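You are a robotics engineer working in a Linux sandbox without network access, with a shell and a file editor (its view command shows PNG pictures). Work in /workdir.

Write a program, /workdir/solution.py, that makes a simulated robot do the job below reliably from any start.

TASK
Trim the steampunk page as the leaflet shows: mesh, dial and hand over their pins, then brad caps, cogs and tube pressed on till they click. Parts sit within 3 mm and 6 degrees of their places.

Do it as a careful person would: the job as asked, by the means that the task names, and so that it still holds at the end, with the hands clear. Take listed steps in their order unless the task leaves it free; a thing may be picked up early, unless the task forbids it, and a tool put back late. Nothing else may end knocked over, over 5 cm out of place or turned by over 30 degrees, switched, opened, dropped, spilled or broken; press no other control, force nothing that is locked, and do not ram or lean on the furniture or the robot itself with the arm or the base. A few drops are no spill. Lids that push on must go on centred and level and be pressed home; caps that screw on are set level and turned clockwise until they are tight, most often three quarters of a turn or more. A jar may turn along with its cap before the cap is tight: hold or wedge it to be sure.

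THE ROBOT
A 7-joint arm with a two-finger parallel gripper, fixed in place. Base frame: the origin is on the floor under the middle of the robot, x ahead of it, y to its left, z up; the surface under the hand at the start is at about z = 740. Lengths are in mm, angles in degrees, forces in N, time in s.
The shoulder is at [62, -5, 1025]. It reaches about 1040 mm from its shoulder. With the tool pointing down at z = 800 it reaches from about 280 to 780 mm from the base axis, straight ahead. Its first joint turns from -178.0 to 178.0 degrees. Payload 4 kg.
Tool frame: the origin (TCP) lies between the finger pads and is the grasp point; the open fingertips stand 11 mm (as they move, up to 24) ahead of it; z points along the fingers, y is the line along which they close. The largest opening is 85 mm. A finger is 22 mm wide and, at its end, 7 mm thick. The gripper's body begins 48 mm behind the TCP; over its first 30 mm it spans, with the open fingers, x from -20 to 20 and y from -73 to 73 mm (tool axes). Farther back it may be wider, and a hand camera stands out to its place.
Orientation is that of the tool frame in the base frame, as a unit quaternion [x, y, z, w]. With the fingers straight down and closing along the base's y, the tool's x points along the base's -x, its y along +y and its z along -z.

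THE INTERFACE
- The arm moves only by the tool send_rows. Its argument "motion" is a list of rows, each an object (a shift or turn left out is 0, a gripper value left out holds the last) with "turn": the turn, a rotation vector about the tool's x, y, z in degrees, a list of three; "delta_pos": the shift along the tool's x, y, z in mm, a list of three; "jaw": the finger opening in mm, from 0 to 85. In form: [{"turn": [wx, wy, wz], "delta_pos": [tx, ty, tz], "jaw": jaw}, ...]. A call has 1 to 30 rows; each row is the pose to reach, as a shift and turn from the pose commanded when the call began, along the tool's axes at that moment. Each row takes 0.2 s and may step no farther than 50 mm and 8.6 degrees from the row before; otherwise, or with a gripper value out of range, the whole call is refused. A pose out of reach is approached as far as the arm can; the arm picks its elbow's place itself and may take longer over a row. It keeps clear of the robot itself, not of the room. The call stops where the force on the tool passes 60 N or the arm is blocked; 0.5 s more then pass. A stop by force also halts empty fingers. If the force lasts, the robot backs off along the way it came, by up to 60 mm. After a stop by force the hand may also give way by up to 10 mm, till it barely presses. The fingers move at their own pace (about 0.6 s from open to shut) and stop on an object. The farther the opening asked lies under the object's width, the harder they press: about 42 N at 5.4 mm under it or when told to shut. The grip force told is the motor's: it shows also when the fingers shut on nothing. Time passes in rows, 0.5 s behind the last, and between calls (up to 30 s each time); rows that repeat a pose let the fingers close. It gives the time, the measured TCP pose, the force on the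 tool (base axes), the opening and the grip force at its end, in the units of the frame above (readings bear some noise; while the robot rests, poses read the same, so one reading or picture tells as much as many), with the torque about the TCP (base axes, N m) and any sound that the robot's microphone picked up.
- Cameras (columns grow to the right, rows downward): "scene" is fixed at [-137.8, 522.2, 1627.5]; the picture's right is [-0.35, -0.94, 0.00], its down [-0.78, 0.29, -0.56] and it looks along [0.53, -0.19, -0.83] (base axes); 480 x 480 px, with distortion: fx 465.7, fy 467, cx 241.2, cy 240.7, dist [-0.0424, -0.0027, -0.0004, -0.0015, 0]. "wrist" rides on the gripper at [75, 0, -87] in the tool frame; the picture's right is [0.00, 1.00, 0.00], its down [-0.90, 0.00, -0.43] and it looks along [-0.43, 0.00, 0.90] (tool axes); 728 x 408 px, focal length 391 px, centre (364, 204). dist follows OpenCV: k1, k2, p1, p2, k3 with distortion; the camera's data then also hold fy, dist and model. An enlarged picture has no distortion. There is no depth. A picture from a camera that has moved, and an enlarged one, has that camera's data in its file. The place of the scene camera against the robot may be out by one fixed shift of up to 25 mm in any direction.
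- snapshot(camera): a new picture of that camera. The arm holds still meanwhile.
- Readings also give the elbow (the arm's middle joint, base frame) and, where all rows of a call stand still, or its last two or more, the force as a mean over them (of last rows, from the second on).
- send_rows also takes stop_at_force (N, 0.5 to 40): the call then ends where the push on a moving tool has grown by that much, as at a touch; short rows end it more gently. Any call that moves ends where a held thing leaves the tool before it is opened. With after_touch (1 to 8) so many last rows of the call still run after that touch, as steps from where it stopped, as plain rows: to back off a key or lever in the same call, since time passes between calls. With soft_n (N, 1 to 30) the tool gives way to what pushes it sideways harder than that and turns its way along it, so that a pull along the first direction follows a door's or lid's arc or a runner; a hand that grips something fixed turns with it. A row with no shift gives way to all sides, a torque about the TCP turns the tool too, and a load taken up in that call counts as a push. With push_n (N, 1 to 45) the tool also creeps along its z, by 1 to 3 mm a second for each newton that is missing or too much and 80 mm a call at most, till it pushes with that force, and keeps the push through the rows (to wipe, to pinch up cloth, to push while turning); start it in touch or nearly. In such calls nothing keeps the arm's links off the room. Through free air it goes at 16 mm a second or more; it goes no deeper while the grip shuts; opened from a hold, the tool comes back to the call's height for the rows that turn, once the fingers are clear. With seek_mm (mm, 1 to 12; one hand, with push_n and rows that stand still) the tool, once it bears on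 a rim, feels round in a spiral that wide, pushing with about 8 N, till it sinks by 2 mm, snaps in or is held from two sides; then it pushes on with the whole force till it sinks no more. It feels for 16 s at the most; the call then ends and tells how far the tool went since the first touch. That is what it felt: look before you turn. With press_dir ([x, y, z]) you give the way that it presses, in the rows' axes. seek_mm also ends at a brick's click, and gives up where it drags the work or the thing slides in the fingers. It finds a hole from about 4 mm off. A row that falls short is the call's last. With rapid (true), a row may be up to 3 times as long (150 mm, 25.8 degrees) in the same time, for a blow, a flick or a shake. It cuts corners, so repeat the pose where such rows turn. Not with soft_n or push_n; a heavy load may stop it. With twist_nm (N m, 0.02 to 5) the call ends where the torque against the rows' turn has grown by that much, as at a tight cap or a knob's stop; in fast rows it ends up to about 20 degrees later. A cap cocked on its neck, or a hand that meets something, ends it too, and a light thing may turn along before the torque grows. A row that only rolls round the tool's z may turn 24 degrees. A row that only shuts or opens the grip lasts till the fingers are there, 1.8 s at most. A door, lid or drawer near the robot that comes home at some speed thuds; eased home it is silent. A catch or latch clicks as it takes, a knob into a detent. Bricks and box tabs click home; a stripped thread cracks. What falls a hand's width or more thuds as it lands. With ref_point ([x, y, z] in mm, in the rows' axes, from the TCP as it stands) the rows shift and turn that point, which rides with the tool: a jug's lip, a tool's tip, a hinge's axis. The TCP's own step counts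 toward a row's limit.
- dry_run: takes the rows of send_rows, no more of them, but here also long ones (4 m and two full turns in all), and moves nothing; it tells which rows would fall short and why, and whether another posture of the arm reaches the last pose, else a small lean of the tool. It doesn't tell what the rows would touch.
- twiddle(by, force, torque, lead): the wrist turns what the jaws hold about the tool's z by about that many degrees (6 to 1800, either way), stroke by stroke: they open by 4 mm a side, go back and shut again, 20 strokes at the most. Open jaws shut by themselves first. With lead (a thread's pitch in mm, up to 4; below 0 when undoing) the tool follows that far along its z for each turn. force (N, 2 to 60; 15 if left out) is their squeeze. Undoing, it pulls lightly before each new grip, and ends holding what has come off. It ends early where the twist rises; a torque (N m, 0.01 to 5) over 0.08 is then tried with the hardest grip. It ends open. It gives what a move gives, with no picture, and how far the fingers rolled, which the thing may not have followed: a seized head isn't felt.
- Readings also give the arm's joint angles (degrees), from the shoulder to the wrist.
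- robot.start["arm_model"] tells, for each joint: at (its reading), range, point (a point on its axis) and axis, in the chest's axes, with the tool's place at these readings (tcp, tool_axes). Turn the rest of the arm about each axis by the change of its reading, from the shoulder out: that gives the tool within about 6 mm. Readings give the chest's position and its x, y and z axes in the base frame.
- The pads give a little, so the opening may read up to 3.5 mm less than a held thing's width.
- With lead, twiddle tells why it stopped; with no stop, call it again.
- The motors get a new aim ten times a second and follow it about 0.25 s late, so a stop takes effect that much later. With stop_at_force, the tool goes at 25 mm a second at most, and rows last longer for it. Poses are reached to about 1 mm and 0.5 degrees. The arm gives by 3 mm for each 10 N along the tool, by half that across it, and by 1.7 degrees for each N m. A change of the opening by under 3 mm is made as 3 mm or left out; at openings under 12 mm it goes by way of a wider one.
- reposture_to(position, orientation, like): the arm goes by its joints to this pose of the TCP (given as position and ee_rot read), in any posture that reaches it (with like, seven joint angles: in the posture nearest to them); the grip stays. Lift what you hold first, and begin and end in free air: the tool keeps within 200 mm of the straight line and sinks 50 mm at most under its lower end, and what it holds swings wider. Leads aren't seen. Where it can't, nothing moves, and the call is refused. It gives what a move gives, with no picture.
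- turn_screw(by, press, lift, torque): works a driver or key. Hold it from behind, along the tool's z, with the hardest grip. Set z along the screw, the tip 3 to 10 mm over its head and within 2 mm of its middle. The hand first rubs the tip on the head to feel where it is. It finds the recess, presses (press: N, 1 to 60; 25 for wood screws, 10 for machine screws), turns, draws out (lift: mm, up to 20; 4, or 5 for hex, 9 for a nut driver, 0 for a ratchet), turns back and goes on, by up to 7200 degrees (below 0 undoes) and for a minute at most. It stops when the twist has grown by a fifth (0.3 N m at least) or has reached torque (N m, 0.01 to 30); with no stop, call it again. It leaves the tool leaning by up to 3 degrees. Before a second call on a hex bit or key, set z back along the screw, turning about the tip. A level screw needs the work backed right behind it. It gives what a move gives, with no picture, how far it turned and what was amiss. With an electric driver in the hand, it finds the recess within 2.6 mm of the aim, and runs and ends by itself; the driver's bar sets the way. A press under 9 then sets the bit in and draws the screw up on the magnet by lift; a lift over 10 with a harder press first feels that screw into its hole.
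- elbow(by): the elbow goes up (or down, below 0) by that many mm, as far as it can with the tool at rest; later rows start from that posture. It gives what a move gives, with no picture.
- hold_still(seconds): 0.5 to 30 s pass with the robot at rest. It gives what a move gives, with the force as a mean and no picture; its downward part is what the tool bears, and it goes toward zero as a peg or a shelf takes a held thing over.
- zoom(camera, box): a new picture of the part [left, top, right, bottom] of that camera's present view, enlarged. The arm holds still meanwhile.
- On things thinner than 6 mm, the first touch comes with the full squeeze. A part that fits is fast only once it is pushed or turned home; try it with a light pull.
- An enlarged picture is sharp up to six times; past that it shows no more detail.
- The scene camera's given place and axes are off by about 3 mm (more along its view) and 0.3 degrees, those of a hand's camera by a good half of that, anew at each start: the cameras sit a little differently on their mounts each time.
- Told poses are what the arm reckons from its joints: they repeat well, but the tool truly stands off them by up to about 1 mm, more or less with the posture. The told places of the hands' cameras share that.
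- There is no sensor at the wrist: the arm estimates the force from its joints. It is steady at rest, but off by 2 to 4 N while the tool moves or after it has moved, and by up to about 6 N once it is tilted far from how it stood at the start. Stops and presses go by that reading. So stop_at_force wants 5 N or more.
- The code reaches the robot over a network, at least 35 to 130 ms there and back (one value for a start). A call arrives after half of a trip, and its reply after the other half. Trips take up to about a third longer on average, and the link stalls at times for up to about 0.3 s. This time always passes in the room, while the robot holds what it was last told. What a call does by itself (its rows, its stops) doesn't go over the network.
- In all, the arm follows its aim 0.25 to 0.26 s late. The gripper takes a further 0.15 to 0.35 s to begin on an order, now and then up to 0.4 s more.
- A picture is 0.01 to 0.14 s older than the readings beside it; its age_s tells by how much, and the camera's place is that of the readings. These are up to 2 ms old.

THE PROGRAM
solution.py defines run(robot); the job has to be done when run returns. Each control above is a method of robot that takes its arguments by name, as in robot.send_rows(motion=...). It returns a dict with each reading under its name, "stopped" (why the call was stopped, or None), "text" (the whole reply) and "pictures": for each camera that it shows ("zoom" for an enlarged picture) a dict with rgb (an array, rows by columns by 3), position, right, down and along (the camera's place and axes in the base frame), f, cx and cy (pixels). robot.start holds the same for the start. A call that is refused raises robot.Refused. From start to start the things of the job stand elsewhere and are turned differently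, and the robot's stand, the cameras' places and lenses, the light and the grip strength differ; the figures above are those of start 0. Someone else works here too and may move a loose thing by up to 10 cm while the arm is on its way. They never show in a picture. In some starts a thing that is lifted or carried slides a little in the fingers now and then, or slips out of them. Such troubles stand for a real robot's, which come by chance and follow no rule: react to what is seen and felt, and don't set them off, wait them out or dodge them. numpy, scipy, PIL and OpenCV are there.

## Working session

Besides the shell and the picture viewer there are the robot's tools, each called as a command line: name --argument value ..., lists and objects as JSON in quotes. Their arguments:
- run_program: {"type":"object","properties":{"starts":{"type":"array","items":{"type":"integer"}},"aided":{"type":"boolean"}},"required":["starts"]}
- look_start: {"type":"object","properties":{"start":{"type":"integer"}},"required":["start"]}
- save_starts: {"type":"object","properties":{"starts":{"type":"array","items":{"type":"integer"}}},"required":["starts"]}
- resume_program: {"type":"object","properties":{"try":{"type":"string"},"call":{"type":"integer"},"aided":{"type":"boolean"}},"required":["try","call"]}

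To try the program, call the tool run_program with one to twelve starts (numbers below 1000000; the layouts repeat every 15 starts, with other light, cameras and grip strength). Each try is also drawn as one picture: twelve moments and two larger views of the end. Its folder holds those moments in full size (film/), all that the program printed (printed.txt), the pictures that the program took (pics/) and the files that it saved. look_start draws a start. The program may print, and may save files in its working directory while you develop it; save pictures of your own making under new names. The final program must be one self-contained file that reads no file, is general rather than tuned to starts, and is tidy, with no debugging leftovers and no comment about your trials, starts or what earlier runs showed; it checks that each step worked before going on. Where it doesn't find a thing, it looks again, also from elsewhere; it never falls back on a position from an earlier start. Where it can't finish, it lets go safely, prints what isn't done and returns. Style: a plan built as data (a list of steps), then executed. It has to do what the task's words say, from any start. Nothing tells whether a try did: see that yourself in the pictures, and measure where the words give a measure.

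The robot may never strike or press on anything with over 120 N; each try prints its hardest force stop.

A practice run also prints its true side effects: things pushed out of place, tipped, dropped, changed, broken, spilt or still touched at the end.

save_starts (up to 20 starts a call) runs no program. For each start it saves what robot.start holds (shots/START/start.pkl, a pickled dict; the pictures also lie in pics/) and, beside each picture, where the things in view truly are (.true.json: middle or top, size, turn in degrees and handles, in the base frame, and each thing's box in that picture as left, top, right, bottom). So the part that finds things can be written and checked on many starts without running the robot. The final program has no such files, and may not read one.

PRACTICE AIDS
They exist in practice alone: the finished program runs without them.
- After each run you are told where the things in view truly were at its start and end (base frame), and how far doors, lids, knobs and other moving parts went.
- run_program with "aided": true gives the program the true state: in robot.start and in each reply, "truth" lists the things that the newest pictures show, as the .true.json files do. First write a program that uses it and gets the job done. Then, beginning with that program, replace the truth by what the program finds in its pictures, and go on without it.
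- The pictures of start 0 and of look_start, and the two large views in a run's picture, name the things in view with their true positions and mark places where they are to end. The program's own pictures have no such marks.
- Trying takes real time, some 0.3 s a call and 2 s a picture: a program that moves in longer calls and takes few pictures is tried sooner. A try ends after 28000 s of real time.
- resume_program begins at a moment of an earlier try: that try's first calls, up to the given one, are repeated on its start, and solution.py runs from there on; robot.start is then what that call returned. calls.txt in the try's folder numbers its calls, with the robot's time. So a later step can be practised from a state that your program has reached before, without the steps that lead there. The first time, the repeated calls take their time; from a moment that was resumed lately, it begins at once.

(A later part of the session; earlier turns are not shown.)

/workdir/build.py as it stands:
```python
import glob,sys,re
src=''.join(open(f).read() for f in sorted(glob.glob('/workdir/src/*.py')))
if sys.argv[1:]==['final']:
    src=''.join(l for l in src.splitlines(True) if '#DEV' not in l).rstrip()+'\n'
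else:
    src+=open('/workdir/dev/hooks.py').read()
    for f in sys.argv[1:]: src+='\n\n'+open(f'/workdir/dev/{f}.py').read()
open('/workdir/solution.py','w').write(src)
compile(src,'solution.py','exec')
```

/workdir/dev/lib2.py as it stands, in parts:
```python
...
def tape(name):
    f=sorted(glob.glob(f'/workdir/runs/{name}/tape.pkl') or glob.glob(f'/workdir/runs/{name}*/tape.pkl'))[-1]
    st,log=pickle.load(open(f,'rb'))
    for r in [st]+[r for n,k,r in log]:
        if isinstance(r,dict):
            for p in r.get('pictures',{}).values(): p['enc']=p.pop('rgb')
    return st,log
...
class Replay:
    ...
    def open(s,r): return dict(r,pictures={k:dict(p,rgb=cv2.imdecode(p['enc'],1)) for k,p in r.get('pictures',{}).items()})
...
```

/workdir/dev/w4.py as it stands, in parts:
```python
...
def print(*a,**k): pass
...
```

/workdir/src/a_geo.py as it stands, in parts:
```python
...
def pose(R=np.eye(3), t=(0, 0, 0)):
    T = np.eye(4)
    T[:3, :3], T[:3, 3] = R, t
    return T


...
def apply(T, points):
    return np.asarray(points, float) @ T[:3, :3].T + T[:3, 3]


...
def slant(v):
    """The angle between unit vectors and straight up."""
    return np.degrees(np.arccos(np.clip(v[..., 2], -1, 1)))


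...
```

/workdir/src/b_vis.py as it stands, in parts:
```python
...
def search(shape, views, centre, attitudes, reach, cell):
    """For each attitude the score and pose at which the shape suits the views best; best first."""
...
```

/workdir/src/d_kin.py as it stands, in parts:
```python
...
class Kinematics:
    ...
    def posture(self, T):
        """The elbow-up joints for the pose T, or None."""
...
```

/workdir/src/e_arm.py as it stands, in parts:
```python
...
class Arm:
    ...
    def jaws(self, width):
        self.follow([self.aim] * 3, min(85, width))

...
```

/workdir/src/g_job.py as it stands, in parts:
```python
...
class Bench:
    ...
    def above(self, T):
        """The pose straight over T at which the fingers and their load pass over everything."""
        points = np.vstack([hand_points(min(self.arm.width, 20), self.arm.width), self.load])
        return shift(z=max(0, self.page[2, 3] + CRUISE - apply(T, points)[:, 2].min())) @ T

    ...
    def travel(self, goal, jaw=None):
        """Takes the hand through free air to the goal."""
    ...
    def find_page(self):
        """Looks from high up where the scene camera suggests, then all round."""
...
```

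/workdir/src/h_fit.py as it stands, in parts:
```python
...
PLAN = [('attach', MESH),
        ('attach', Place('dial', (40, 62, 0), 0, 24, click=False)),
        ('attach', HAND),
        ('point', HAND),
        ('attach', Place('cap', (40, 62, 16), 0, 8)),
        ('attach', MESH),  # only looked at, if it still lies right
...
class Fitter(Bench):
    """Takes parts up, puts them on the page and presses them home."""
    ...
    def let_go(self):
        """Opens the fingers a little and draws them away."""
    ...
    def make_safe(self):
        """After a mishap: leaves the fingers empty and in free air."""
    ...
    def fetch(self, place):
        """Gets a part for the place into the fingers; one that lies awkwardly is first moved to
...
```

```bash
cd /workdir; cat > dev/x10.py <<'E'
def run(robot):
    f = Fitter(robot); arm = f.arm; f.find_page()
    rng = np.random.default_rng(int(abs(f.page[0, 3] * 1000)))
    take, shove, find = f.take, f.shove, f.find
    CAP = PLAN[6][1]
    def take2(thing, grip):
        S = grip.seat
        print('TAKE at', apply(inv(f.page), thing.middle).round(), 'slant %.0f' % slant(thing.T[:3, 2]), 'lean %.0f -> %.0f' % (slant(-(thing.T @ grip.hold)[:3, 2]), slant(-(S @ grip.hold)[:3, 2])),
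              'tilt %.0f' % slant(S[:3, 2]), 'up', S[2, :3].round(2))
        take(thing, grip)
    def shove2(thing):
        print('SHOVE at', apply(inv(f.page), thing.middle).round(), 'slant %.0f' % slant(thing.T[:3, 2]))
        shove(thing)
    survey = f.survey
    def survey2(wide=False):
        survey(wide); f.things.sort(key=lambda t: -slant(t.T[:3, 2]))
    f.take, f.shove, f.survey = take2, shove2, survey2
    for k in range(7):
        print('ROUND', k, arm.reply['t'])
        for attempt in range(6):
            try:
                thing, grip = f.fetch(CAP)
                f.travel(f.above(grip.seat @ inv(f.inside)))
                break
            except (Trouble, robot.Refused) as e:
                print('TROUBLE', e); f.make_safe()
        else:
            print('FAILED'); return
        print('GOT', arm.reply['t'])
        for _ in range(400):
            R = Rot.random(random_state=rng).as_matrix()
            spot = apply(f.page, (rng.uniform(-280, 280), rng.uniform(-110, 110), rng.uniform(25, 45)))
            goal = pose(R, spot) @ inv(f.inside)
            if 420 < norm(spot[:2]) < 660 and slant(R[:, 2]) > 45 and slant(-goal[:3, 2]) < 60 and f.kin.posture(f.above(goal)) is not None: break
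        else:
            goal = pose(arm.aim[:3, :3], apply(f.page, (170, 0, 90)))
        try:
            f.travel(f.above(goal))
        except Trouble as e: print('TROUBLE', e)
        arm.jaws(arm.width + 14); f.let_go()
        f.things.remove(thing) if thing in f.things else None
E
python build.py x10 main; cat dev/main.py
```

```text
_run = run
def run(robot):
    robot = Tape(robot)
    try:
        _run(robot)
    except Exception:
        traceback.print_exc(); print(traceback.format_exc())
    robot.save()
```

run_program --starts '[170,166,1,3,9,12,14,52]' --aided true

```text
start 170: the program ran to its end; ended at 951 s after 503 calls; force stops 0; side effects: none; picture: runs/057_start170/film.png
truly, at the start (base frame, mm): stiffened mesh patch middle [308.0, 647.0, 758.0], turned -45.0 degrees; pocket watch dial middle [607.0, 392.0, 753.0], turned 102.0 degrees; red watch hand middle [612.0, 468.0, 745.0], turned -40.0 degrees; silver brad cap middle [530.0, 210.0, 755.0], turned 95.0 degrees; silver brad cap middle [491.0, 195.0, 755.0], turned 126.0 degrees; silver brad cap middle [433.0, 311.0, 755.0], turned -141.0 degrees; large page cog middle [176.0, 665.0, 756.0], turned -110.0 degrees; middle page cog middle [133.0, 510.0, 753.0], turned 15.0 degrees; small page cog middle [57.0, 613.0, 752.0], turned -172.0 degrees; teal glitter tube middle [282.0, 812.0, 747.0], turned 148.0 degrees
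truly, at the end (base frame, mm): stiffened mesh patch middle [308.0, 647.0, 758.0], turned -45.0 degrees; pocket watch dial middle [607.0, 392.0, 753.0], turned 102.0 degrees; silver brad cap middle [381.0, 408.0, 760.0], turned -110.0 degrees; large page cog middle [176.0, 665.0, 756.0], turned -110.0 degrees; middle page cog middle [133.0, 510.0, 753.0], turned 15.0 degrees; small page cog middle [391.0, 309.0, 756.0], turned 176.0 degrees; teal glitter tube middle [282.0, 812.0, 747.0], turned 148.0 degrees; mesh-printed board page middle [378.0, 484.0, 763.0], turned -45.0 degrees; page project board middle [378.0, 484.0, 748.0], turned -45.0 degrees; page leaflet middle [639.0, 683.0, 873.0], turned -28.0 degrees

start 166: the program ran to its end; ended at 552 s after 281 calls; force stops 0; side effects: none; picture: runs/057_start166/film.png
truly, at the start (base frame, mm): stiffened mesh patch middle [272.0, 682.0, 758.0], turned -45.0 degrees; pocket watch dial middle [548.0, 509.0, 753.0], turned 146.0 degrees; red watch hand middle [598.0, 428.0, 753.0], turned 91.0 degrees; silver brad cap middle [168.0, 516.0, 755.0], turned 55.0 degrees; silver brad cap middle [447.0, 287.0, 755.0], turned -113.0 degrees; silver brad cap middle [482.0, 225.0, 755.0], turned -132.0 degrees; large page cog middle [377.0, 320.0, 756.0], turned -92.0 degrees; middle page cog middle [132.0, 581.0, 756.0], turned 102.0 degrees; small page cog middle [251.0, 393.0, 752.0], turned -142.0 degrees; teal glitter tube middle [209.0, 741.0, 756.0], turned -137.0 degrees; mesh-printed board page middle [343.0, 520.0, 763.0], turned -45.0 degrees; page project board middle [343.0, 520.0, 748.0], turned -45.0 degrees
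truly, at the end (base frame, mm): stiffened mesh patch middle [272.0, 682.0, 758.0], turned -45.0 degrees; pocket watch dial middle [548.0, 509.0, 753.0], turned 146.0 degrees; red watch hand middle [598.0, 428.0, 753.0], turned 91.0 degrees; silver brad cap middle [168.0, 516.0, 755.0], turned 55.0 degrees; silver brad cap middle [428.0, 409.0, 755.0], turned -66.0 degrees; silver brad cap middle [364.0, 350.0, 755.0], turned 94.0 degrees; large page cog middle [377.0, 320.0, 756.0], turned -92.0 degrees; middle page cog middle [132.0, 581.0, 756.0], turned 102.0 degrees; small page cog middle [251.0, 393.0, 752.0], turned -142.0 degrees; teal glitter tube middle [208.0, 742.0, 756.0], turned -137.0 degrees; mesh-printed board page middle [343.0, 520.0, 763.0], turned -45.0 degrees; page project board middle [343.0, 520.0, 748.0], turned -45.0 degrees

start 1: the program ran to its end; ended at 565 s after 275 calls; force stops 0; side effects: none; picture: runs/057_start1/film.png
truly, at the start (base frame, mm): stiffened mesh patch middle [272.0, 682.0, 758.0], turned -45.0 degrees; pocket watch dial middle [548.0, 509.0, 753.0], turned 146.0 degrees; red watch hand middle [598.0, 428.0, 753.0], turned 91.0 degrees; silver brad cap middle [168.0, 516.0, 755.0], turned 55.0 degrees; silver brad cap middle [447.0, 287.0, 755.0], turned -113.0 degrees; silver brad cap middle [482.0, 225.0, 755.0], turned -132.0 degrees; large page cog middle [377.0, 320.0, 756.0], turned -92.0 degrees; middle page cog middle [132.0, 581.0, 756.0], turned 102.0 degrees; small page cog middle [251.0, 393.0, 752.0], turned -142.0 degrees; teal glitter tube middle [209.0, 741.0, 756.0], turned -137.0 degrees; mesh-printed board page middle [343.0, 520.0, 763.0], turned -45.0 degrees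; page project board middle [343.0, 520.0, 748.0], turned -45.0 degrees
truly, at the end (base frame, mm): stiffened mesh patch middle [272.0, 682.0, 758.0], turned -45.0 degrees; pocket watch dial middle [548.0, 509.0, 753.0], turned 146.0 degrees; red watch hand middle [598.0, 428.0, 753.0], turned 91.0 degrees; silver brad cap middle [439.0, 422.0, 755.0], turned 156.0 degrees; silver brad cap middle [479.0, 267.0, 756.0], turned 112.0 degrees; silver brad cap middle [482.0, 225.0, 755.0], turned -132.0 degrees; large page cog middle [377.0, 320.0, 756.0], turned -92.0 degrees; middle page cog middle [132.0, 581.0, 756.0], turned 102.0 degrees; small page cog middle [251.0, 393.0, 752.0], turned -142.0 degrees; teal glitter tube middle [208.0, 742.0, 756.0], turned -137.0 degrees; mesh-printed board page middle [343.0, 520.0, 763.0], turned -45.0 degrees; page project board middle [343.0, 520.0, 748.0], turned -45.0 degrees

start 3: the program ran to its end; ended at 532 s after 259 calls; force stops 0; side effects: none; picture: runs/057_start3/film.png
truly, at the start (base frame, mm): stiffened mesh patch middle [308.0, 576.0, 758.0], turned -45.0 degrees; pocket watch dial middle [605.0, 403.0, 751.0], turned 47.0 degrees; red watch hand middle [572.0, 297.0, 753.0], turned 21.0 degrees; silver brad cap middle [460.0, 197.0, 755.0], turned -73.0 degrees; silver brad cap middle [409.0, 247.0, 755.0], turned 106.0 degrees; silver brad cap middle [423.0, 185.0, 755.0], turned 57.0 degrees; large page cog middle [244.0, 517.0, 756.0], turned -36.0 degrees; middle page cog middle [130.0, 468.0, 756.0], turned -135.0 degrees; small page cog middle [84.0, 569.0, 753.0], turned -5.0 degrees; teal glitter tube middle [306.0, 731.0, 751.0], turned -126.0 degrees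; mesh-printed board page middle [378.0, 414.0, 763.0], turned -45.0 degrees; page project board middle [378.0, 414.0, 748.0], turned -45.0 degrees
truly, at the end (base frame, mm): stiffened mesh patch middle [308.0, 576.0, 758.0], turned -45.0 degrees; pocket watch dial middle [605.0, 403.0, 751.0], turned 47.0 degrees; red watch hand middle [572.0, 297.0, 753.0], turned 21.0 degrees; silver brad cap middle [518.0, 312.0, 756.0], turned -129.0 degrees; silver brad cap middle [333.0, 404.0, 760.0], turned 57.0 degrees; silver brad cap middle [223.0, 589.0, 756.0], turned -137.0 degrees; large page cog middle [244.0, 517.0, 756.0], turned -36.0 degrees; middle page cog middle [130.0, 468.0, 756.0], turned -135.0 degrees; small page cog middle [84.0, 569.0, 753.0], turned -5.0 degrees; teal glitter tube middle [306.0, 731.0, 751.0], turned -126.0 degrees; mesh-printed board page middle [378.0, 414.0, 763.0], turned -45.0 degrees; page project board middle [378.0, 414.0, 748.0], turned -45.0 degrees; page leaflet middle [605.0, 636.0, 873.0], turned -49.0 degrees

start 9: the program ran to its end; ended at 525 s after 256 calls; force stops 0; side effects: none; picture: runs/057_start9/film.png
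truly, at the start (base frame, mm): stiffened mesh patch middle [237.0, 647.0, 758.0], turned -45.0 degrees; pocket watch dial middle [526.0, 441.0, 753.0], turned 152.0 degrees; red watch hand middle [489.0, 376.0, 753.0], turned -43.0 degrees; silver brad cap middle [187.0, 373.0, 746.0], turned 23.0 degrees; silver brad cap middle [480.0, 299.0, 755.0], turned 127.0 degrees; silver brad cap middle [433.0, 319.0, 755.0], turned 180.0 degrees; large page cog middle [37.0, 576.0, 756.0], turned -136.0 degrees; middle page cog middle [11.0, 653.0, 747.0], turned 143.0 degrees; small page cog middle [114.0, 465.0, 754.0], turned 72.0 degrees; teal glitter tube middle [235.0, 829.0, 747.0], turned 177.0 degrees; mesh-printed board page middle [308.0, 484.0, 763.0], turned -45.0 degrees; page project board middle [308.0, 484.0, 748.0], turned -45.0 degrees
truly, at the end (base frame, mm): stiffened mesh patch middle [237.0, 647.0, 758.0], turned -45.0 degrees; pocket watch dial middle [526.0, 441.0, 753.0], turned 152.0 degrees; red watch hand middle [488.0, 375.0, 753.0], turned -41.0 degrees; silver brad cap middle [90.0, 562.0, 756.0], turned -153.0 degrees; silver brad cap middle [80.0, 621.0, 756.0], turned -49.0 degrees; silver brad cap middle [390.0, 278.0, 755.0], turned 171.0 degrees; large page cog middle [37.0, 576.0, 756.0], turned -136.0 degrees; middle page cog middle [11.0, 653.0, 747.0], turned 143.0 degrees; small page cog middle [497.0, 396.0, 756.0], turned 80.0 degrees; teal glitter tube middle [235.0, 829.0, 747.0], turned 177.0 degrees; mesh-printed board page middle [308.0, 484.0, 763.0], turned -45.0 degrees; page project board middle [308.0, 484.0, 748.0], turned -45.0 degrees; page leaflet middle [433.0, 798.0, 873.0], turned -46.0 degrees

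start 12: the program ran to its end; ended at 465 s after 230 calls; force stops 0; side effects: none; picture: runs/057_start12/film.png
truly, at the start (base frame, mm): stiffened mesh patch middle [272.0, 541.0, 758.0], turned -45.0 degrees; pocket watch dial middle [644.0, 283.0, 753.0], turned 113.0 degrees; red watch hand middle [435.0, 508.0, 749.0], turned 24.0 degrees; silver brad cap middle [384.0, 237.0, 755.0], turned -25.0 degrees; silver brad cap middle [344.0, 201.0, 755.0], turned 133.0 degrees; silver brad cap middle [446.0, 100.0, 755.0], turned -31.0 degrees; large page cog middle [111.0, 378.0, 752.0], turned -46.0 degrees; middle page cog middle [146.0, 563.0, 756.0], turned 122.0 degrees; small page cog middle [91.0, 459.0, 756.0], turned 34.0 degrees; teal glitter tube middle [179.0, 676.0, 752.0], turned -27.0 degrees; mesh-printed board page middle [343.0, 378.0, 763.0], turned -45.0 degrees; page project board middle [343.0, 378.0, 748.0], turned -45.0 degrees
truly, at the end (base frame, mm): stiffened mesh patch middle [281.0, 536.0, 758.0], turned -25.0 degrees; pocket watch dial middle [644.0, 283.0, 753.0], turned 113.0 degrees; red watch hand middle [435.0, 508.0, 749.0], turned 24.0 degrees; silver brad cap middle [578.0, 266.0, 756.0], turned 102.0 degrees; silver brad cap middle [239.0, 560.0, 756.0], turned -124.0 degrees; silver brad cap middle [155.0, 522.0, 756.0], turned 93.0 degrees; large page cog middle [111.0, 378.0, 752.0], turned -46.0 degrees; middle page cog middle [146.0, 563.0, 756.0], turned 122.0 degrees; small page cog middle [91.0, 459.0, 756.0], turned 34.0 degrees; teal glitter tube middle [179.0, 676.0, 752.0], turned -27.0 degrees; mesh-printed board page middle [343.0, 378.0, 763.0], turned -45.0 degrees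; page project board middle [343.0, 378.0, 748.0], turned -45.0 degrees

start 14: the program ran to its end; ended at 606 s after 303 calls; force stops 0; side effects: none; picture: runs/057_start14/film.png
truly, at the start (base frame, mm): stiffened mesh patch middle [272.0, 612.0, 758.0], turned -45.0 degrees; pocket watch dial middle [551.0, 396.0, 753.0], turned -50.0 degrees; red watch hand middle [521.0, 454.0, 753.0], turned -36.0 degrees; silver brad cap middle [376.0, 221.0, 755.0], turned 126.0 degrees; silver brad cap middle [354.0, 250.0, 755.0], turned 58.0 degrees; silver brad cap middle [284.0, 279.0, 746.0], turned 98.0 degrees; large page cog middle [168.0, 462.0, 756.0], turned 40.0 degrees; middle page cog middle [18.0, 544.0, 752.0], turned -131.0 degrees; small page cog middle [83.0, 654.0, 747.0], turned 41.0 degrees; teal glitter tube middle [184.0, 759.0, 752.0], turned 160.0 degrees
truly, at the end (base frame, mm): stiffened mesh patch middle [272.0, 612.0, 758.0], turned -45.0 degrees; pocket watch dial middle [551.0, 396.0, 753.0], turned -50.0 degrees; silver brad cap middle [196.0, 510.0, 756.0], turned 161.0 degrees; silver brad cap middle [449.0, 191.0, 755.0], turned -46.0 degrees; silver brad cap middle [525.0, 298.0, 755.0], turned 2.0 degrees; large page cog middle [168.0, 462.0, 756.0], turned 40.0 degrees; middle page cog middle [18.0, 544.0, 752.0], turned -131.0 degrees; small page cog middle [83.0, 654.0, 747.0], turned 41.0 degrees; teal glitter tube middle [185.0, 761.0, 752.0], turned 160.0 degrees; mesh-printed board page middle [343.0, 449.0, 763.0], turned -45.0 degrees; page project board middle [343.0, 449.0, 748.0], turned -45.0 degrees

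start 52: the program ran to its end; ended at 613 s after 316 calls; force stops 0; side effects: none; picture: runs/057_start52/film.png
truly, at the start (base frame, mm): stiffened mesh patch middle [237.0, 576.0, 758.0], turned -45.0 degrees; pocket watch dial middle [612.0, 268.0, 751.0], turned -128.0 degrees; red watch hand middle [570.0, 355.0, 753.0], turned 101.0 degrees; silver brad cap middle [387.0, 164.0, 755.0], turned -107.0 degrees; silver brad cap middle [403.0, 212.0, 755.0], turned 11.0 degrees; silver brad cap middle [354.0, 273.0, 755.0], turned 137.0 degrees; large page cog middle [60.0, 448.0, 755.0], turned 162.0 degrees; middle page cog middle [31.0, 563.0, 756.0], turned 9.0 degrees; small page cog middle [143.0, 601.0, 756.0], turned -9.0 degrees; teal glitter tube middle [138.0, 705.0, 747.0], turned -126.0 degrees; mesh-printed board page middle [308.0, 414.0, 763.0], turned -45.0 degrees; page project board middle [308.0, 414.0, 748.0], turned -45.0 degrees; page leaflet middle [497.0, 673.0, 873.0], turned -51.0 degrees
truly, at the end (base frame, mm): stiffened mesh patch middle [238.0, 578.0, 758.0], turned -47.0 degrees; pocket watch dial middle [612.0, 268.0, 751.0], turned -128.0 degrees; red watch hand middle [570.0, 355.0, 753.0], turned 101.0 degrees; silver brad cap middle [157.0, 496.0, 756.0], turned -118.0 degrees; silver brad cap middle [107.0, 496.0, 756.0], turned 57.0 degrees; large page cog middle [60.0, 448.0, 755.0], turned 162.0 degrees; middle page cog middle [31.0, 563.0, 756.0], turned 9.0 degrees; small page cog middle [143.0, 601.0, 756.0], turned -9.0 degrees; teal glitter tube middle [138.0, 705.0, 747.0], turned -126.0 degrees; mesh-printed board page middle [308.0, 414.0, 763.0], turned -45.0 degrees; page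 project board middle [308.0, 414.0, 748.0], turned -45.0 degrees; page leaflet middle [497.0, 673.0, 873.0], turned -51.0 degrees
```

```bash
cd /workdir; for s in 170 166 1 3 9 12 14 52; do echo "=== $s"; grep "ROUND\|TROUBLE\|FAILED\|SHOVE\|close\|TAKE\|Trace" runs/057_start$s/log.txt | sed 's/ROUND/\nR/; s/  close cap/ c/; s/TAKE at \[[^]]*\]/T/; s/ up .*//; s/\[[^]]*\] tilt/t/; s/slant /s/; s/lean //' | tr '\n' ';' | sed 's/;;/\n/g' ; echo; done
```

```text
=== 170
;R 0 32.9; close cap 0.59 t 0;T s0 0 -> 0 tilt 0
R 1 84.2; close cap 0.58 t 176;T s176 4 -> 4 tilt 176; close cap 0.69 t 166;T s166 36 -> 15 tilt 115; close cap 0.53 t 87; close cap 0.61 t 87;T s87 57 -> 30 tilt 0;TROUBLE out of reach; close cap 0.57 t 87;T s87 27 -> 27 tilt 33; close cap 0.82 t 0;T s0 0 -> 0 tilt 0
R 2 243.5; close cap 0.65 t 87;T s87 37 -> 17 tilt 33; close cap 0.84 t 0;T s0 0 -> 0 tilt 0
R 3 336.9; close cap 0.52 t 24; close cap 0.47 t 26;T s24 17 -> 10 tilt 0
R 4 426.7; close cap 0.20 t 166; close cap 0.15 t 122; close cap 0.80 t 0;T s0 0 -> 0 tilt 0
R 5 533.6; close cap 0.29 t 0; close cap 0.18 t 24; close cap 0.80 t 0;T s0 0 -> 0 tilt 0;TROUBLE the fingers missed it; close cap 0.83 t 0;T s0 0 -> 0 tilt 0
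R 6 684.6; close cap 0.63 t 86;T s86 6 -> 6 tilt 86; close cap 0.13 t 13; close cap 0.20 t 175; close cap 0.28 t 0; close cap 0.15 t 167; close cap 0.59 t 87;T s87 17 -> 37 tilt 33; close cap 0.28 t 0; close cap 0.16 t 13; close cap 0.79 t 0;T s0 0 -> 0 tilt 0;
=== 166
;R 0 32.4; close cap 0.93 t 0;T s0 0 -> 0 tilt 0
R 1 82.1; close cap 0.70 t 87;T s87 57 -> 30 tilt 0
R 2 148.9; close cap 0.88 t 0;T s0 10 -> 10 tilt 0
R 3 214.6; close cap 0.79 t 87;T s87 10 -> 10 tilt 87; close cap 0.77 t 87;T s87 57 -> 30 tilt 0
R 4 319.2; close cap 0.72 t 87;T s87 27 -> 27 tilt 33; close cap 0.86 t 1;T s1 1 -> 0 tilt 0
R 5 409.8; close cap 0.87 t 163;T s163 3 -> 3 tilt 163; close cap 0.89 t 1;T s1 1 -> 0 tilt 0
R 6 492.6; close cap 0.83 t 87;T s87 47 -> 40 tilt 0;
=== 1
;R 0 32.1; close cap 0.93 t 0;T s0 0 -> 0 tilt 0
R 1 96.1; close cap 0.95 t 0;T s0 0 -> 0 tilt 0
R 2 155.0; close cap 0.71 t 87;T s87 57 -> 30 tilt 0
R 3 223.3; close cap 0.73 t 87;T s87 17 -> 37 tilt 33; close cap 0.94 t 0;T s0 0 -> 0 tilt 0
R 4 319.2; close cap 0.61 t 87;T s87 47 -> 40 tilt 0
R 5 382.0; close cap 0.90 t 0;T s0 0 -> 0 tilt 0
R 6 457.0; close cap 0.76 t 88;T s88 28 -> 27 tilt 33; close cap 0.60 t 86;T s86 56 -> 30 tilt 0;
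=== 3
;R 0 34.0; close cap 0.93 t 0;T s0 0 -> 0 tilt 0
R 1 98.9; close cap 0.94 t 0;T s0 0 -> 0 tilt 0
R 2 173.2; close cap 0.68 t 87;T s87 57 -> 30 tilt 0
R 3 242.4; close cap 0.77 t 89;T s89 59 -> 30 tilt 0
R 4 311.7; close cap 0.92 t 0;T s0 0 -> 0 tilt 0
R 5 364.7; close cap 0.94 t 0;T s0 0 -> 0 tilt 0
R 6 422.4; close cap 0.82 t 87;T s87 7 -> 47 tilt 33; close cap 0.93 t 0;T s0 0 -> 0 tilt 0;
=== 9
;R 0 36.8; close cap 0.82 t 0;T s0 0 -> 0 tilt 0
R 1 96.1; close cap 0.86 t 0;T s0 0 -> 0 tilt 0
R 2 154.5; close cap 0.49 t 32; close cap 0.31 t 8;T s32 22 -> 10 tilt 0
R 3 230.3; close cap 0.83 t 1;T s1 1 -> 0 tilt 0
R 4 283.4; close cap 0.82 t 1;T s1 1 -> 0 tilt 0
R 5 354.0; close cap 0.69 t 88;T s88 58 -> 30 tilt 0
R 6 417.5; close cap 0.82 t 167;T s167 37 -> 15 tilt 115; close cap 0.74 t 91;T s91 61 -> 30 tilt 0;
=== 12
;R 0 32.1; close cap 0.96 t 0;T s0 0 -> 0 tilt 0
R 1 98.2; close cap 0.89 t 0;T s0 0 -> 0 tilt 0
R 2 156.2; close cap 0.80 t 87;T s87 57 -> 30 tilt 0
R 3 221.5; close cap 0.97 t 0;T s0 0 -> 0 tilt 0
R 4 275.1; close cap 0.95 t 0;T s0 0 -> 0 tilt 0
R 5 335.6; close cap 0.80 t 87;T s87 47 -> 40 tilt 0
R 6 405.0; close cap 0.88 t 0;T s0 0 -> 0 tilt 0;
=== 14
;R 0 34.8; close cap 0.81 t 0;T s0 0 -> 0 tilt 0
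R 1 88.5; close cap 0.82 t 0;T s0 0 -> 0 tilt 0
R 2 153.9; close cap 0.85 t 0;T s0 0 -> 0 tilt 0
R 3 218.8; close cap 0.84 t 0;T s0 0 -> 0 tilt 0
R 4 304.5; close cap 0.68 t 134;T s134 4 -> 4 tilt 134; close cap 0.79 t 167;T s167 27 -> 25 tilt 115; close cap 0.32 t 106; close cap 0.61 t 86;T s86 26 -> 27 tilt 33; close cap 0.77 t 0;T s0 0 -> 0 tilt 0
R 5 456.7; close cap 0.74 t 87;T s87 11 -> 11 tilt 87; close cap 0.71 t 88;T s88 48 -> 40 tilt 0
R 6 546.8; close cap 0.83 t 0;T s0 0 -> 0 tilt 0;
=== 52
;R 0 33.0; close cap 0.92 t 0;T s0 0 -> 0 tilt 0
R 1 85.7; close cap 0.93 t 0;T s0 0 -> 0 tilt 0
R 2 151.3; close cap 0.96 t 0;T s0 0 -> 0 tilt 0
R 3 202.7; close cap 0.83 t 150;T s150 0 -> 0 tilt 150; close cap 0.88 t 167;T s167 37 -> 15 tilt 115; close cap 0.68 t 87;T s87 57 -> 30 tilt 0;TROUBLE it slipped out of the fingers; close cap 0.92 t 0;T s0 0 -> 0 tilt 0
R 4 369.4; close cap 0.93 t 0;T s0 0 -> 0 tilt 0
R 5 437.1; close cap 0.64 t 87;T s87 47 -> 40 tilt 0;TROUBLE it slipped out of the fingers; close cap 0.90 t 0;T s0 0 -> 0 tilt 0
R 6 547.1; close cap 0.68 t 87;T s87 57 -> 30 tilt 0;
```

```bash
cd /workdir; sed -n '/ROUND 4/,$p' runs/057_start170/log.txt | grep -v "pre \|gripped\|travel" | grep "ROUND\|cap\|TAKE\|TROUBLE" | cut -c1-120; cat > dev/w13.py <<'E'
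exec(open('/workdir/dev/lib2.py').read())
name=sys.argv[1]
import re
m=re.search(r'calibrated \[(.*?)\] \[(.*?)\] \[(.*?)\]',open(f'/workdir/runs/{name}/log.txt').read())
x,p,e=[np.array(g.split(),float) for g in m.groups()]; page=pose(Rot.from_euler('xyz',e,degrees=True).as_matrix(),p)
st,log=tape(name); last={}
for i,(n,k,r) in enumerate(log):
    if isinstance(r,dict) and r.get('truth') and n in('zoom',):
        s=[(tuple(apply(inv(page),np.array(t['centre'],float)).round().tolist()),t.get('tilt')) for t in r['truth'] if 'brad' in t['name']]
        new=[a for a in s if a not in last]
        for a in new: last[a]=1
        if new: print(i,r['t'],new)
E
python dev/w13.py 057_start170
```

```text
ROUND 4 426.7
 seen cap 0.69 [-141. -84. 2.]
 seen cap 0.66 [ 284. -126. 2.]
 hunch cap 0.23 [ 132. -114. 2.]
 close cap 0.20 [ 132.1 -114.7 2.9] tilt 166
 close cap 0.15 [ 131.4 -114.5 3.1] tilt 122
 seen cap 0.69 [-141. -84. 2.]
 seen cap 0.65 [ 283. -126. 2.]
 close cap 0.80 [-142.3 -84.7 2. ] tilt 0
TAKE at [-142. -85. 2.] slant 0 lean 0 -> 0 tilt 0 up [0. 0. 1.]
ROUND 5 533.6
 seen cap 0.60 [ 282. -126. 2.]
 seen cap 0.40 [112. 76. 2.]
 hunch cap 0.07 [ 132. -114. 2.]
 close cap 0.29 [ 132. -114.7 2. ] tilt 0
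 close cap 0.18 [ 131.3 -114.7 3.1] tilt 24
 seen cap 0.66 [ 283. -126. 2.]
 seen cap 0.43 [113. 75. 2.]
 close cap 0.80 [ 282.8 -125.9 2. ] tilt 0
TAKE at [ 283. -126. 2.] slant 0 lean 0 -> 0 tilt 0 up [0. 0. 1.]
TROUBLE the fingers missed it
 seen cap 0.69 [281. -74. 2.]
 seen cap 0.42 [112. 75. 2.]
 close cap 0.83 [280.1 -74.5 2. ] tilt 0
TAKE at [280. -75. 2.] slant 0 lean 0 -> 0 tilt 0 up [0. 0. 1.]
ROUND 6 684.6
 seen cap 0.58 [42. 44. 6.]
 seen cap 0.41 [112. 75. 2.]
 hunch cap -0.38 [ 130. -114. 2.]
 close cap 0.63 [42. 45.5 6.3] tilt 86
TAKE at [42. 45. 6.] slant 86 lean 6 -> 6 tilt 86 up [-0. -1. 0.06]
 close cap 0.13 [ 132.4 -115. 2. ] tilt 13
 close cap 0.20 [ 132. -115.4 2.8] tilt 175
 seen cap 0.52 [139. 28. 2.]
 seen cap 0.39 [114. 76. 2.]
 hunch cap -0.51 [ 132. -115. 2.]
 close cap 0.28 [ 132.1 -115.1 2. ] tilt 0
 close cap 0.15 [ 131.7 -114.9 3.9] tilt 167
 seen cap 0.49 [139. 30. 2.]
 seen cap 0.45 [113. 76. 2.]
 close cap 0.59 [139. 30.2 2. ] tilt 87
TAKE at [139. 30. 2.] slant 87 lean 17 -> 37 tilt 33 up [ 0. -0.54 0.84]
 seen cap 0.65 [141. 24. 2.]
 seen cap 0.44 [113. 75. 2.]
 hunch cap -0.94 [ 132. -114. 2.]
 close cap 0.28 [ 132. -114.4 2. ] tilt 0
 close cap 0.16 [ 130.7 -114.5 3.6] tilt 13
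 seen cap 0.65 [140. 25. 2.]
 seen cap 0.49 [112. 75. 2.]
 close cap 0.79 [140.2 24.6 2. ] tilt 0
TAKE at [140. 25. 2.] slant 0 lean 0 -> 0 tilt 0 up [0. 0. 1.]Traceback (most recent call last):
  File "/workdir/dev/w13.py", line 12, in <module>
    if new: print(i,r['t'],new)
                    ~^^^^^
KeyError: 't'
```

```bash
cd /workdir; sed -i "s/print(i,r\['t'\],new)/print(i,new)/; s/if 'brad' in t\['name'\]/if 'brad' in t['name'] or 'small' in t['name']/; s/,t.get('tilt'))/,t.get('tilt'),t['name'][:3])/" dev/w13.py; python dev/w13.py 057_start170; grep -n "small\|hand" runs/057_start170/log.txt | tail -20; grep -B12 -A3 "out of reach" runs/057_start170/log.txt
```

```text
17 [((301.0, -87.0, 2.0), 0, 'sil'), ((284.0, -125.0, 2.0), 0, 'sil'), ((161.0, -83.0, 2.0), 0, 'sil'), ((-319.0, -135.0, -1.0), 29, 'sma')]
46 [((111.0, -35.0, 2.0), 167, 'sil')]
71 [((141.0, -39.0, 48.0), 167, 'sil')]
77 [((141.0, -40.0, 2.0), 167, 'sil')]
88 [((139.0, -39.0, 49.0), 116, 'sil')]
94 [((141.0, -35.0, 3.0), 87, 'sil')]
113 [((140.0, -40.0, 52.0), 32, 'sil')]
119 [((141.0, -35.0, 2.0), 0, 'sil')]
135 [((-10.0, -92.0, 7.0), 87, 'sil')]
160 [((-140.0, -89.0, 51.0), 33, 'sil')]
166 [((-142.0, -84.0, 2.0), 0, 'sil')]
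184 [((-9.0, 41.0, 6.0), 0, 'sil')]
222 [((133.0, -115.0, 3.0), 130, 'sma')]
278 [((114.0, 74.0, 3.0), 87, 'sil')]
325 [((280.0, -73.0, 2.0), 0, 'sil')]
357 [((42.0, 46.0, 7.0), 87, 'sil')]
382 [((139.0, 30.0, 49.0), 87, 'sil')]
388 [((139.0, 31.0, 3.0), 87, 'sil')]
442 [((140.0, 30.0, 53.0), 32, 'sil')]
448 [((140.0, 25.0, 2.0), 0, 'sil')]
120: seen small cog 0.39 [-8. 38. 7.]
121: seen hand 0.52 [176. 153. -9.]
134: seen small cog 0.38 [-8. 37. 7.]
135: seen hand 0.51 [176. 153. -9.]
151: seen small cog 0.40 [-9. 38. 7.]
152: seen hand 0.54 [176. 148. 0.]
166: seen small cog 0.39 [-8. 38. 7.]
167: seen hand 0.53 [177. 153. -9.]
183: seen small cog 0.40 [-8. 38. 7.]
184: seen hand 0.54 [176. 153. -9.]
201: seen small cog 0.40 [-8. 37. 7.]
202: seen hand 0.54 [176. 153. -9.]
220: seen small cog 0.39 [-8. 37. 7.]
221: seen hand 0.55 [175. 149. 0.]
234: seen small cog 0.39 [-9. 38. 7.]
235: seen hand 0.52 [178. 153. -9.]
252: seen small cog 0.40 [-8. 38. 7.]
253: seen hand 0.52 [177. 149. 0.]
266: seen small cog 0.40 [-9. 38. 7.]
267: seen hand 0.53 [176. 153. -9.]
 gauge 0.68 [ 0.2 0.1 -0.1] [0.2 0. 0. ]
 close cap 0.69 [141.2 -40. 2. ] tilt 166
 grip cost 5.00 None
 grip cost 5.10 ((36.0), (15.0), (24.6), ([0. , 7.3, 1.8]), (1.9), (-0.1))
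TAKE at [141. -40. 2.] slant 166 lean 36 -> 15 tilt 115 up [ 0. -0.91 -0.42]
 pre 0.75 [-0.2 -0.2 -0. -0. -0.1 -0. ]
 gripped [-0.2 -0. -0.4 -0.2 -0. 0.1] 12.7 28.8 [-1.6, 3.0, -2.7]
 gauge 0.87 [-0.1 -0.2 -0. ] [-0.2 0.1 0. ]
 close cap 0.53 [139.4 -35.4 2.2] tilt 87
 close cap 0.61 [140. -35.5 2.4] tilt 87
 grip cost 4.46 ((57.0), (30.0), (24.6), ([-0. , -5.3, 0. ]), (2.1), (-3.1))
TAKE at [140. -35. 2.] slant 87 lean 57 -> 30 tilt 0 up [ 0. -0. 1.]
TROUBLE out of reach
 close cap 0.57 [139.9 -35.6 2.3] tilt 87
 grip cost 5.00 None
 grip cost 2.94 ((27.0), (27.0), (24.6), ([0. , 0.2, 0.7]), (0.8), (-1.0))
```

```bash
cd /workdir; sed -n '/ROUND 0/,/TAKE/p;/ROUND 3/,/ROUND 4/p' runs/057_start170/log.txt | cut -c1-120; echo; sed -n '/ROUND 0/,/TAKE/p;/ROUND 2/,/ROUND 3/p' runs/057_start9/log.txt | cut -c1-120;  python dev/w13.py 057_start9 | head -8
```

```text
ROUND 0 32.9
 seen mesh 0.67 [-164. 67. -3.]
 seen dial 0.71 [227. 95. -0.]
 seen large cog 0.65 [-271. -15. 3.]
 seen middle cog 0.40 [-192. -158. -6.]
 seen tube 0.58 [-300. 165. -6.]
 seen small cog 0.39 [-317. -136. -6.]
 seen hand 0.54 [175. 149. 0.]
 seen cap 0.66 [299. -88. 2.]
 seen cap 0.62 [160. -85. 2.]
 seen cap 0.59 [ 283. -126. 2.]
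 close cap 0.59 [300.3 -87.8 2. ] tilt 0
 grip cost 0.52 ((0.0), (0.0), (24.6), ([0. , 0. , 1.2]), (1.2), (3.6))
TAKE at [300. -88. 2.] slant 0 lean 0 -> 0 tilt 0 up [0. 0. 1.]
ROUND 3 336.9
 elbow [ 101. 33. 37. 69. -10. 72. -114.] [22.0, 231.1, 1373.9] [ 0.3 -0.5 -0.2 -0.2 -0.1 -0.2] [ 96. 32. 27. 69. -4. 72
 elbow [ 20. 45. -42. 63. 8. 78. 82.] [339.0, 92.0, 1326.0] [ 0. -0.4 -0.3 0. 0.1 0.2] [ 34. 39. -9. 64. -14. 79. 97.] [
 seen mesh 0.63 [-164. 66. 5.]
 seen dial 0.72 [227. 96. -0.]
 seen large cog 0.63 [-270. -14. 3.]
 seen middle cog 0.44 [-192. -156. -6.]
 seen tube 0.65 [-298. 166. -6.]
 seen small cog 0.39 [-8. 37. 7.]
 seen hand 0.54 [176. 153. -9.]
 seen cap 0.69 [-141. -84. 2.]
 seen cap 0.68 [ 283. -126. 2.]
 seen cap 0.60 [-316. -134. 2.]
 close cap 0.52 [-318.3 -135.3 -1.1] tilt 24
 close cap 0.47 [-318.9 -135.5 0.3] tilt 26
 grip cost 0.83 ((17.0), (10.0), (24.6), ([-0.3, 0.4, 1.9]), (0.9), (2.4))
TAKE at [-318. -135. -1.] slant 24 lean 17 -> 10 tilt 0 up [ 0. -0. 1.]
 elbow [106. 68. 38. 38. -23. 92. -87.] [-39.0, 378.0, 1180.0] [-0.1 -0.4 0.4 -0.1 0.2 -0.1] [100. 66. 16. 38. -4. 90. -
 pre 0.33 [ 0.3 -0.2 -0. -0. 0. 0. ]
 gripped [-0. -0.6 -1.2 0.2 0.3 -0.1] 14.0 27.2 [-0.5, 2.2, 4.3]
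GOT 410.7
ROUND 4 426.7

ROUND 0 36.8
 seen mesh 0.64 [-165. 66. -3.]
 seen dial 0.72 [185. 124. -0.]
 seen large cog 0.55 [-256. -127. 3.]
 seen middle cog 0.61 [-330. -92. -6.]
 seen tube 0.62 [-296. 191. -6.]
 seen hand 0.65 [204. 51. 0.]
 seen cap 0.60 [252. -9. 2.]
 seen cap 0.60 [ -8. -164. -7.]
 seen cap 0.58 [205. -29. 2.]
 hunch small cog 0.17 [-125. -150. 3.]
 close cap 0.82 [252.9 -8.5 2.6] tilt 0
 grip cost 0.54 ((0.0), (0.0), (24.6), ([0. , 0. , 0.5]), (1.0), (2.9))
TAKE at [253. -9. 3.] slant 0 lean 0 -> 0 tilt 0 up [-0. -0. 1.]
ROUND 2 154.5
 elbow [ 9. 54. -79. 75. 36. 78. 56.] [393.0, 44.0, 1279.1] [ 0.6 -0. -0. 0.2 0.3 -0.1] [ 29. 34. -25. 76. -7. 71. 88.] 
 seen mesh 0.59 [-167. 68. -3.]
 seen dial 0.70 [185. 125. -0.]
 seen large cog 0.56 [-256. -127. 3.]
 seen middle cog 0.59 [-330. -91. -6.]
 seen tube 0.62 [-295. 191. -6.]
 seen hand 0.59 [204. 51. -0.]
 seen cap 0.59 [206. -28. 2.]
 seen cap 0.56 [ -7. -165. -7.]
 seen cap 0.52 [-123. -150. 2.]
 close cap 0.49 [-123.5 -151.4 0.2] tilt 32
 close cap 0.31 [-123.9 -150.9 -0.8] tilt 8
 grip cost 1.08 ((22.0), (10.0), (24.6), ([0. , 0.6, 1.3]), (1.3), (1.7))
TAKE at [-124. -151. 0.] slant 32 lean 22 -> 10 tilt 0 up [-0. -0. 1.]
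 pre 0.42 [-0.2 0.1 0. 0. 0. 0. ]
 gripped [ 0.5 -0.5 -1.7 0.3 0.1 0.1] 13.7 44.8 [-1.2, -2.1, 1.4]
 elbow [ 51. 62. -47. 64. 54. 73. 76.] [299.1, 281.0, 1227.1] [ 0.3 -0.2 -0.5 0.1 -0. 0.1] [ 63. 54. -15. 65. 25. 62. 90
GOT 220.5
ROUND 3 230.3
17 [((-6.0, -164.0, -7.0), 0, 'sil'), ((254.0, -9.0, 2.0), 0, 'sil'), ((206.0, -28.0, 2.0), 0, 'sil'), ((-122.0, -151.0, 1.0), 41, 'sma')]
46 [((138.0, -100.0, 2.0), 0, 'sil')]
76 [((-257.0, -64.0, 3.0), 87, 'sil')]
113 [((197.0, 72.0, 3.0), 0, 'sma')]
142 [((-286.0, -132.0, 2.0), 87, 'sil')]
176 [((-140.0, -122.0, 2.0), 167, 'sil')]
207 [((205.0, -87.0, 2.0), 0, 'sil')]
233 [((-139.0, -110.0, 49.0), 115, 'sil')]
```

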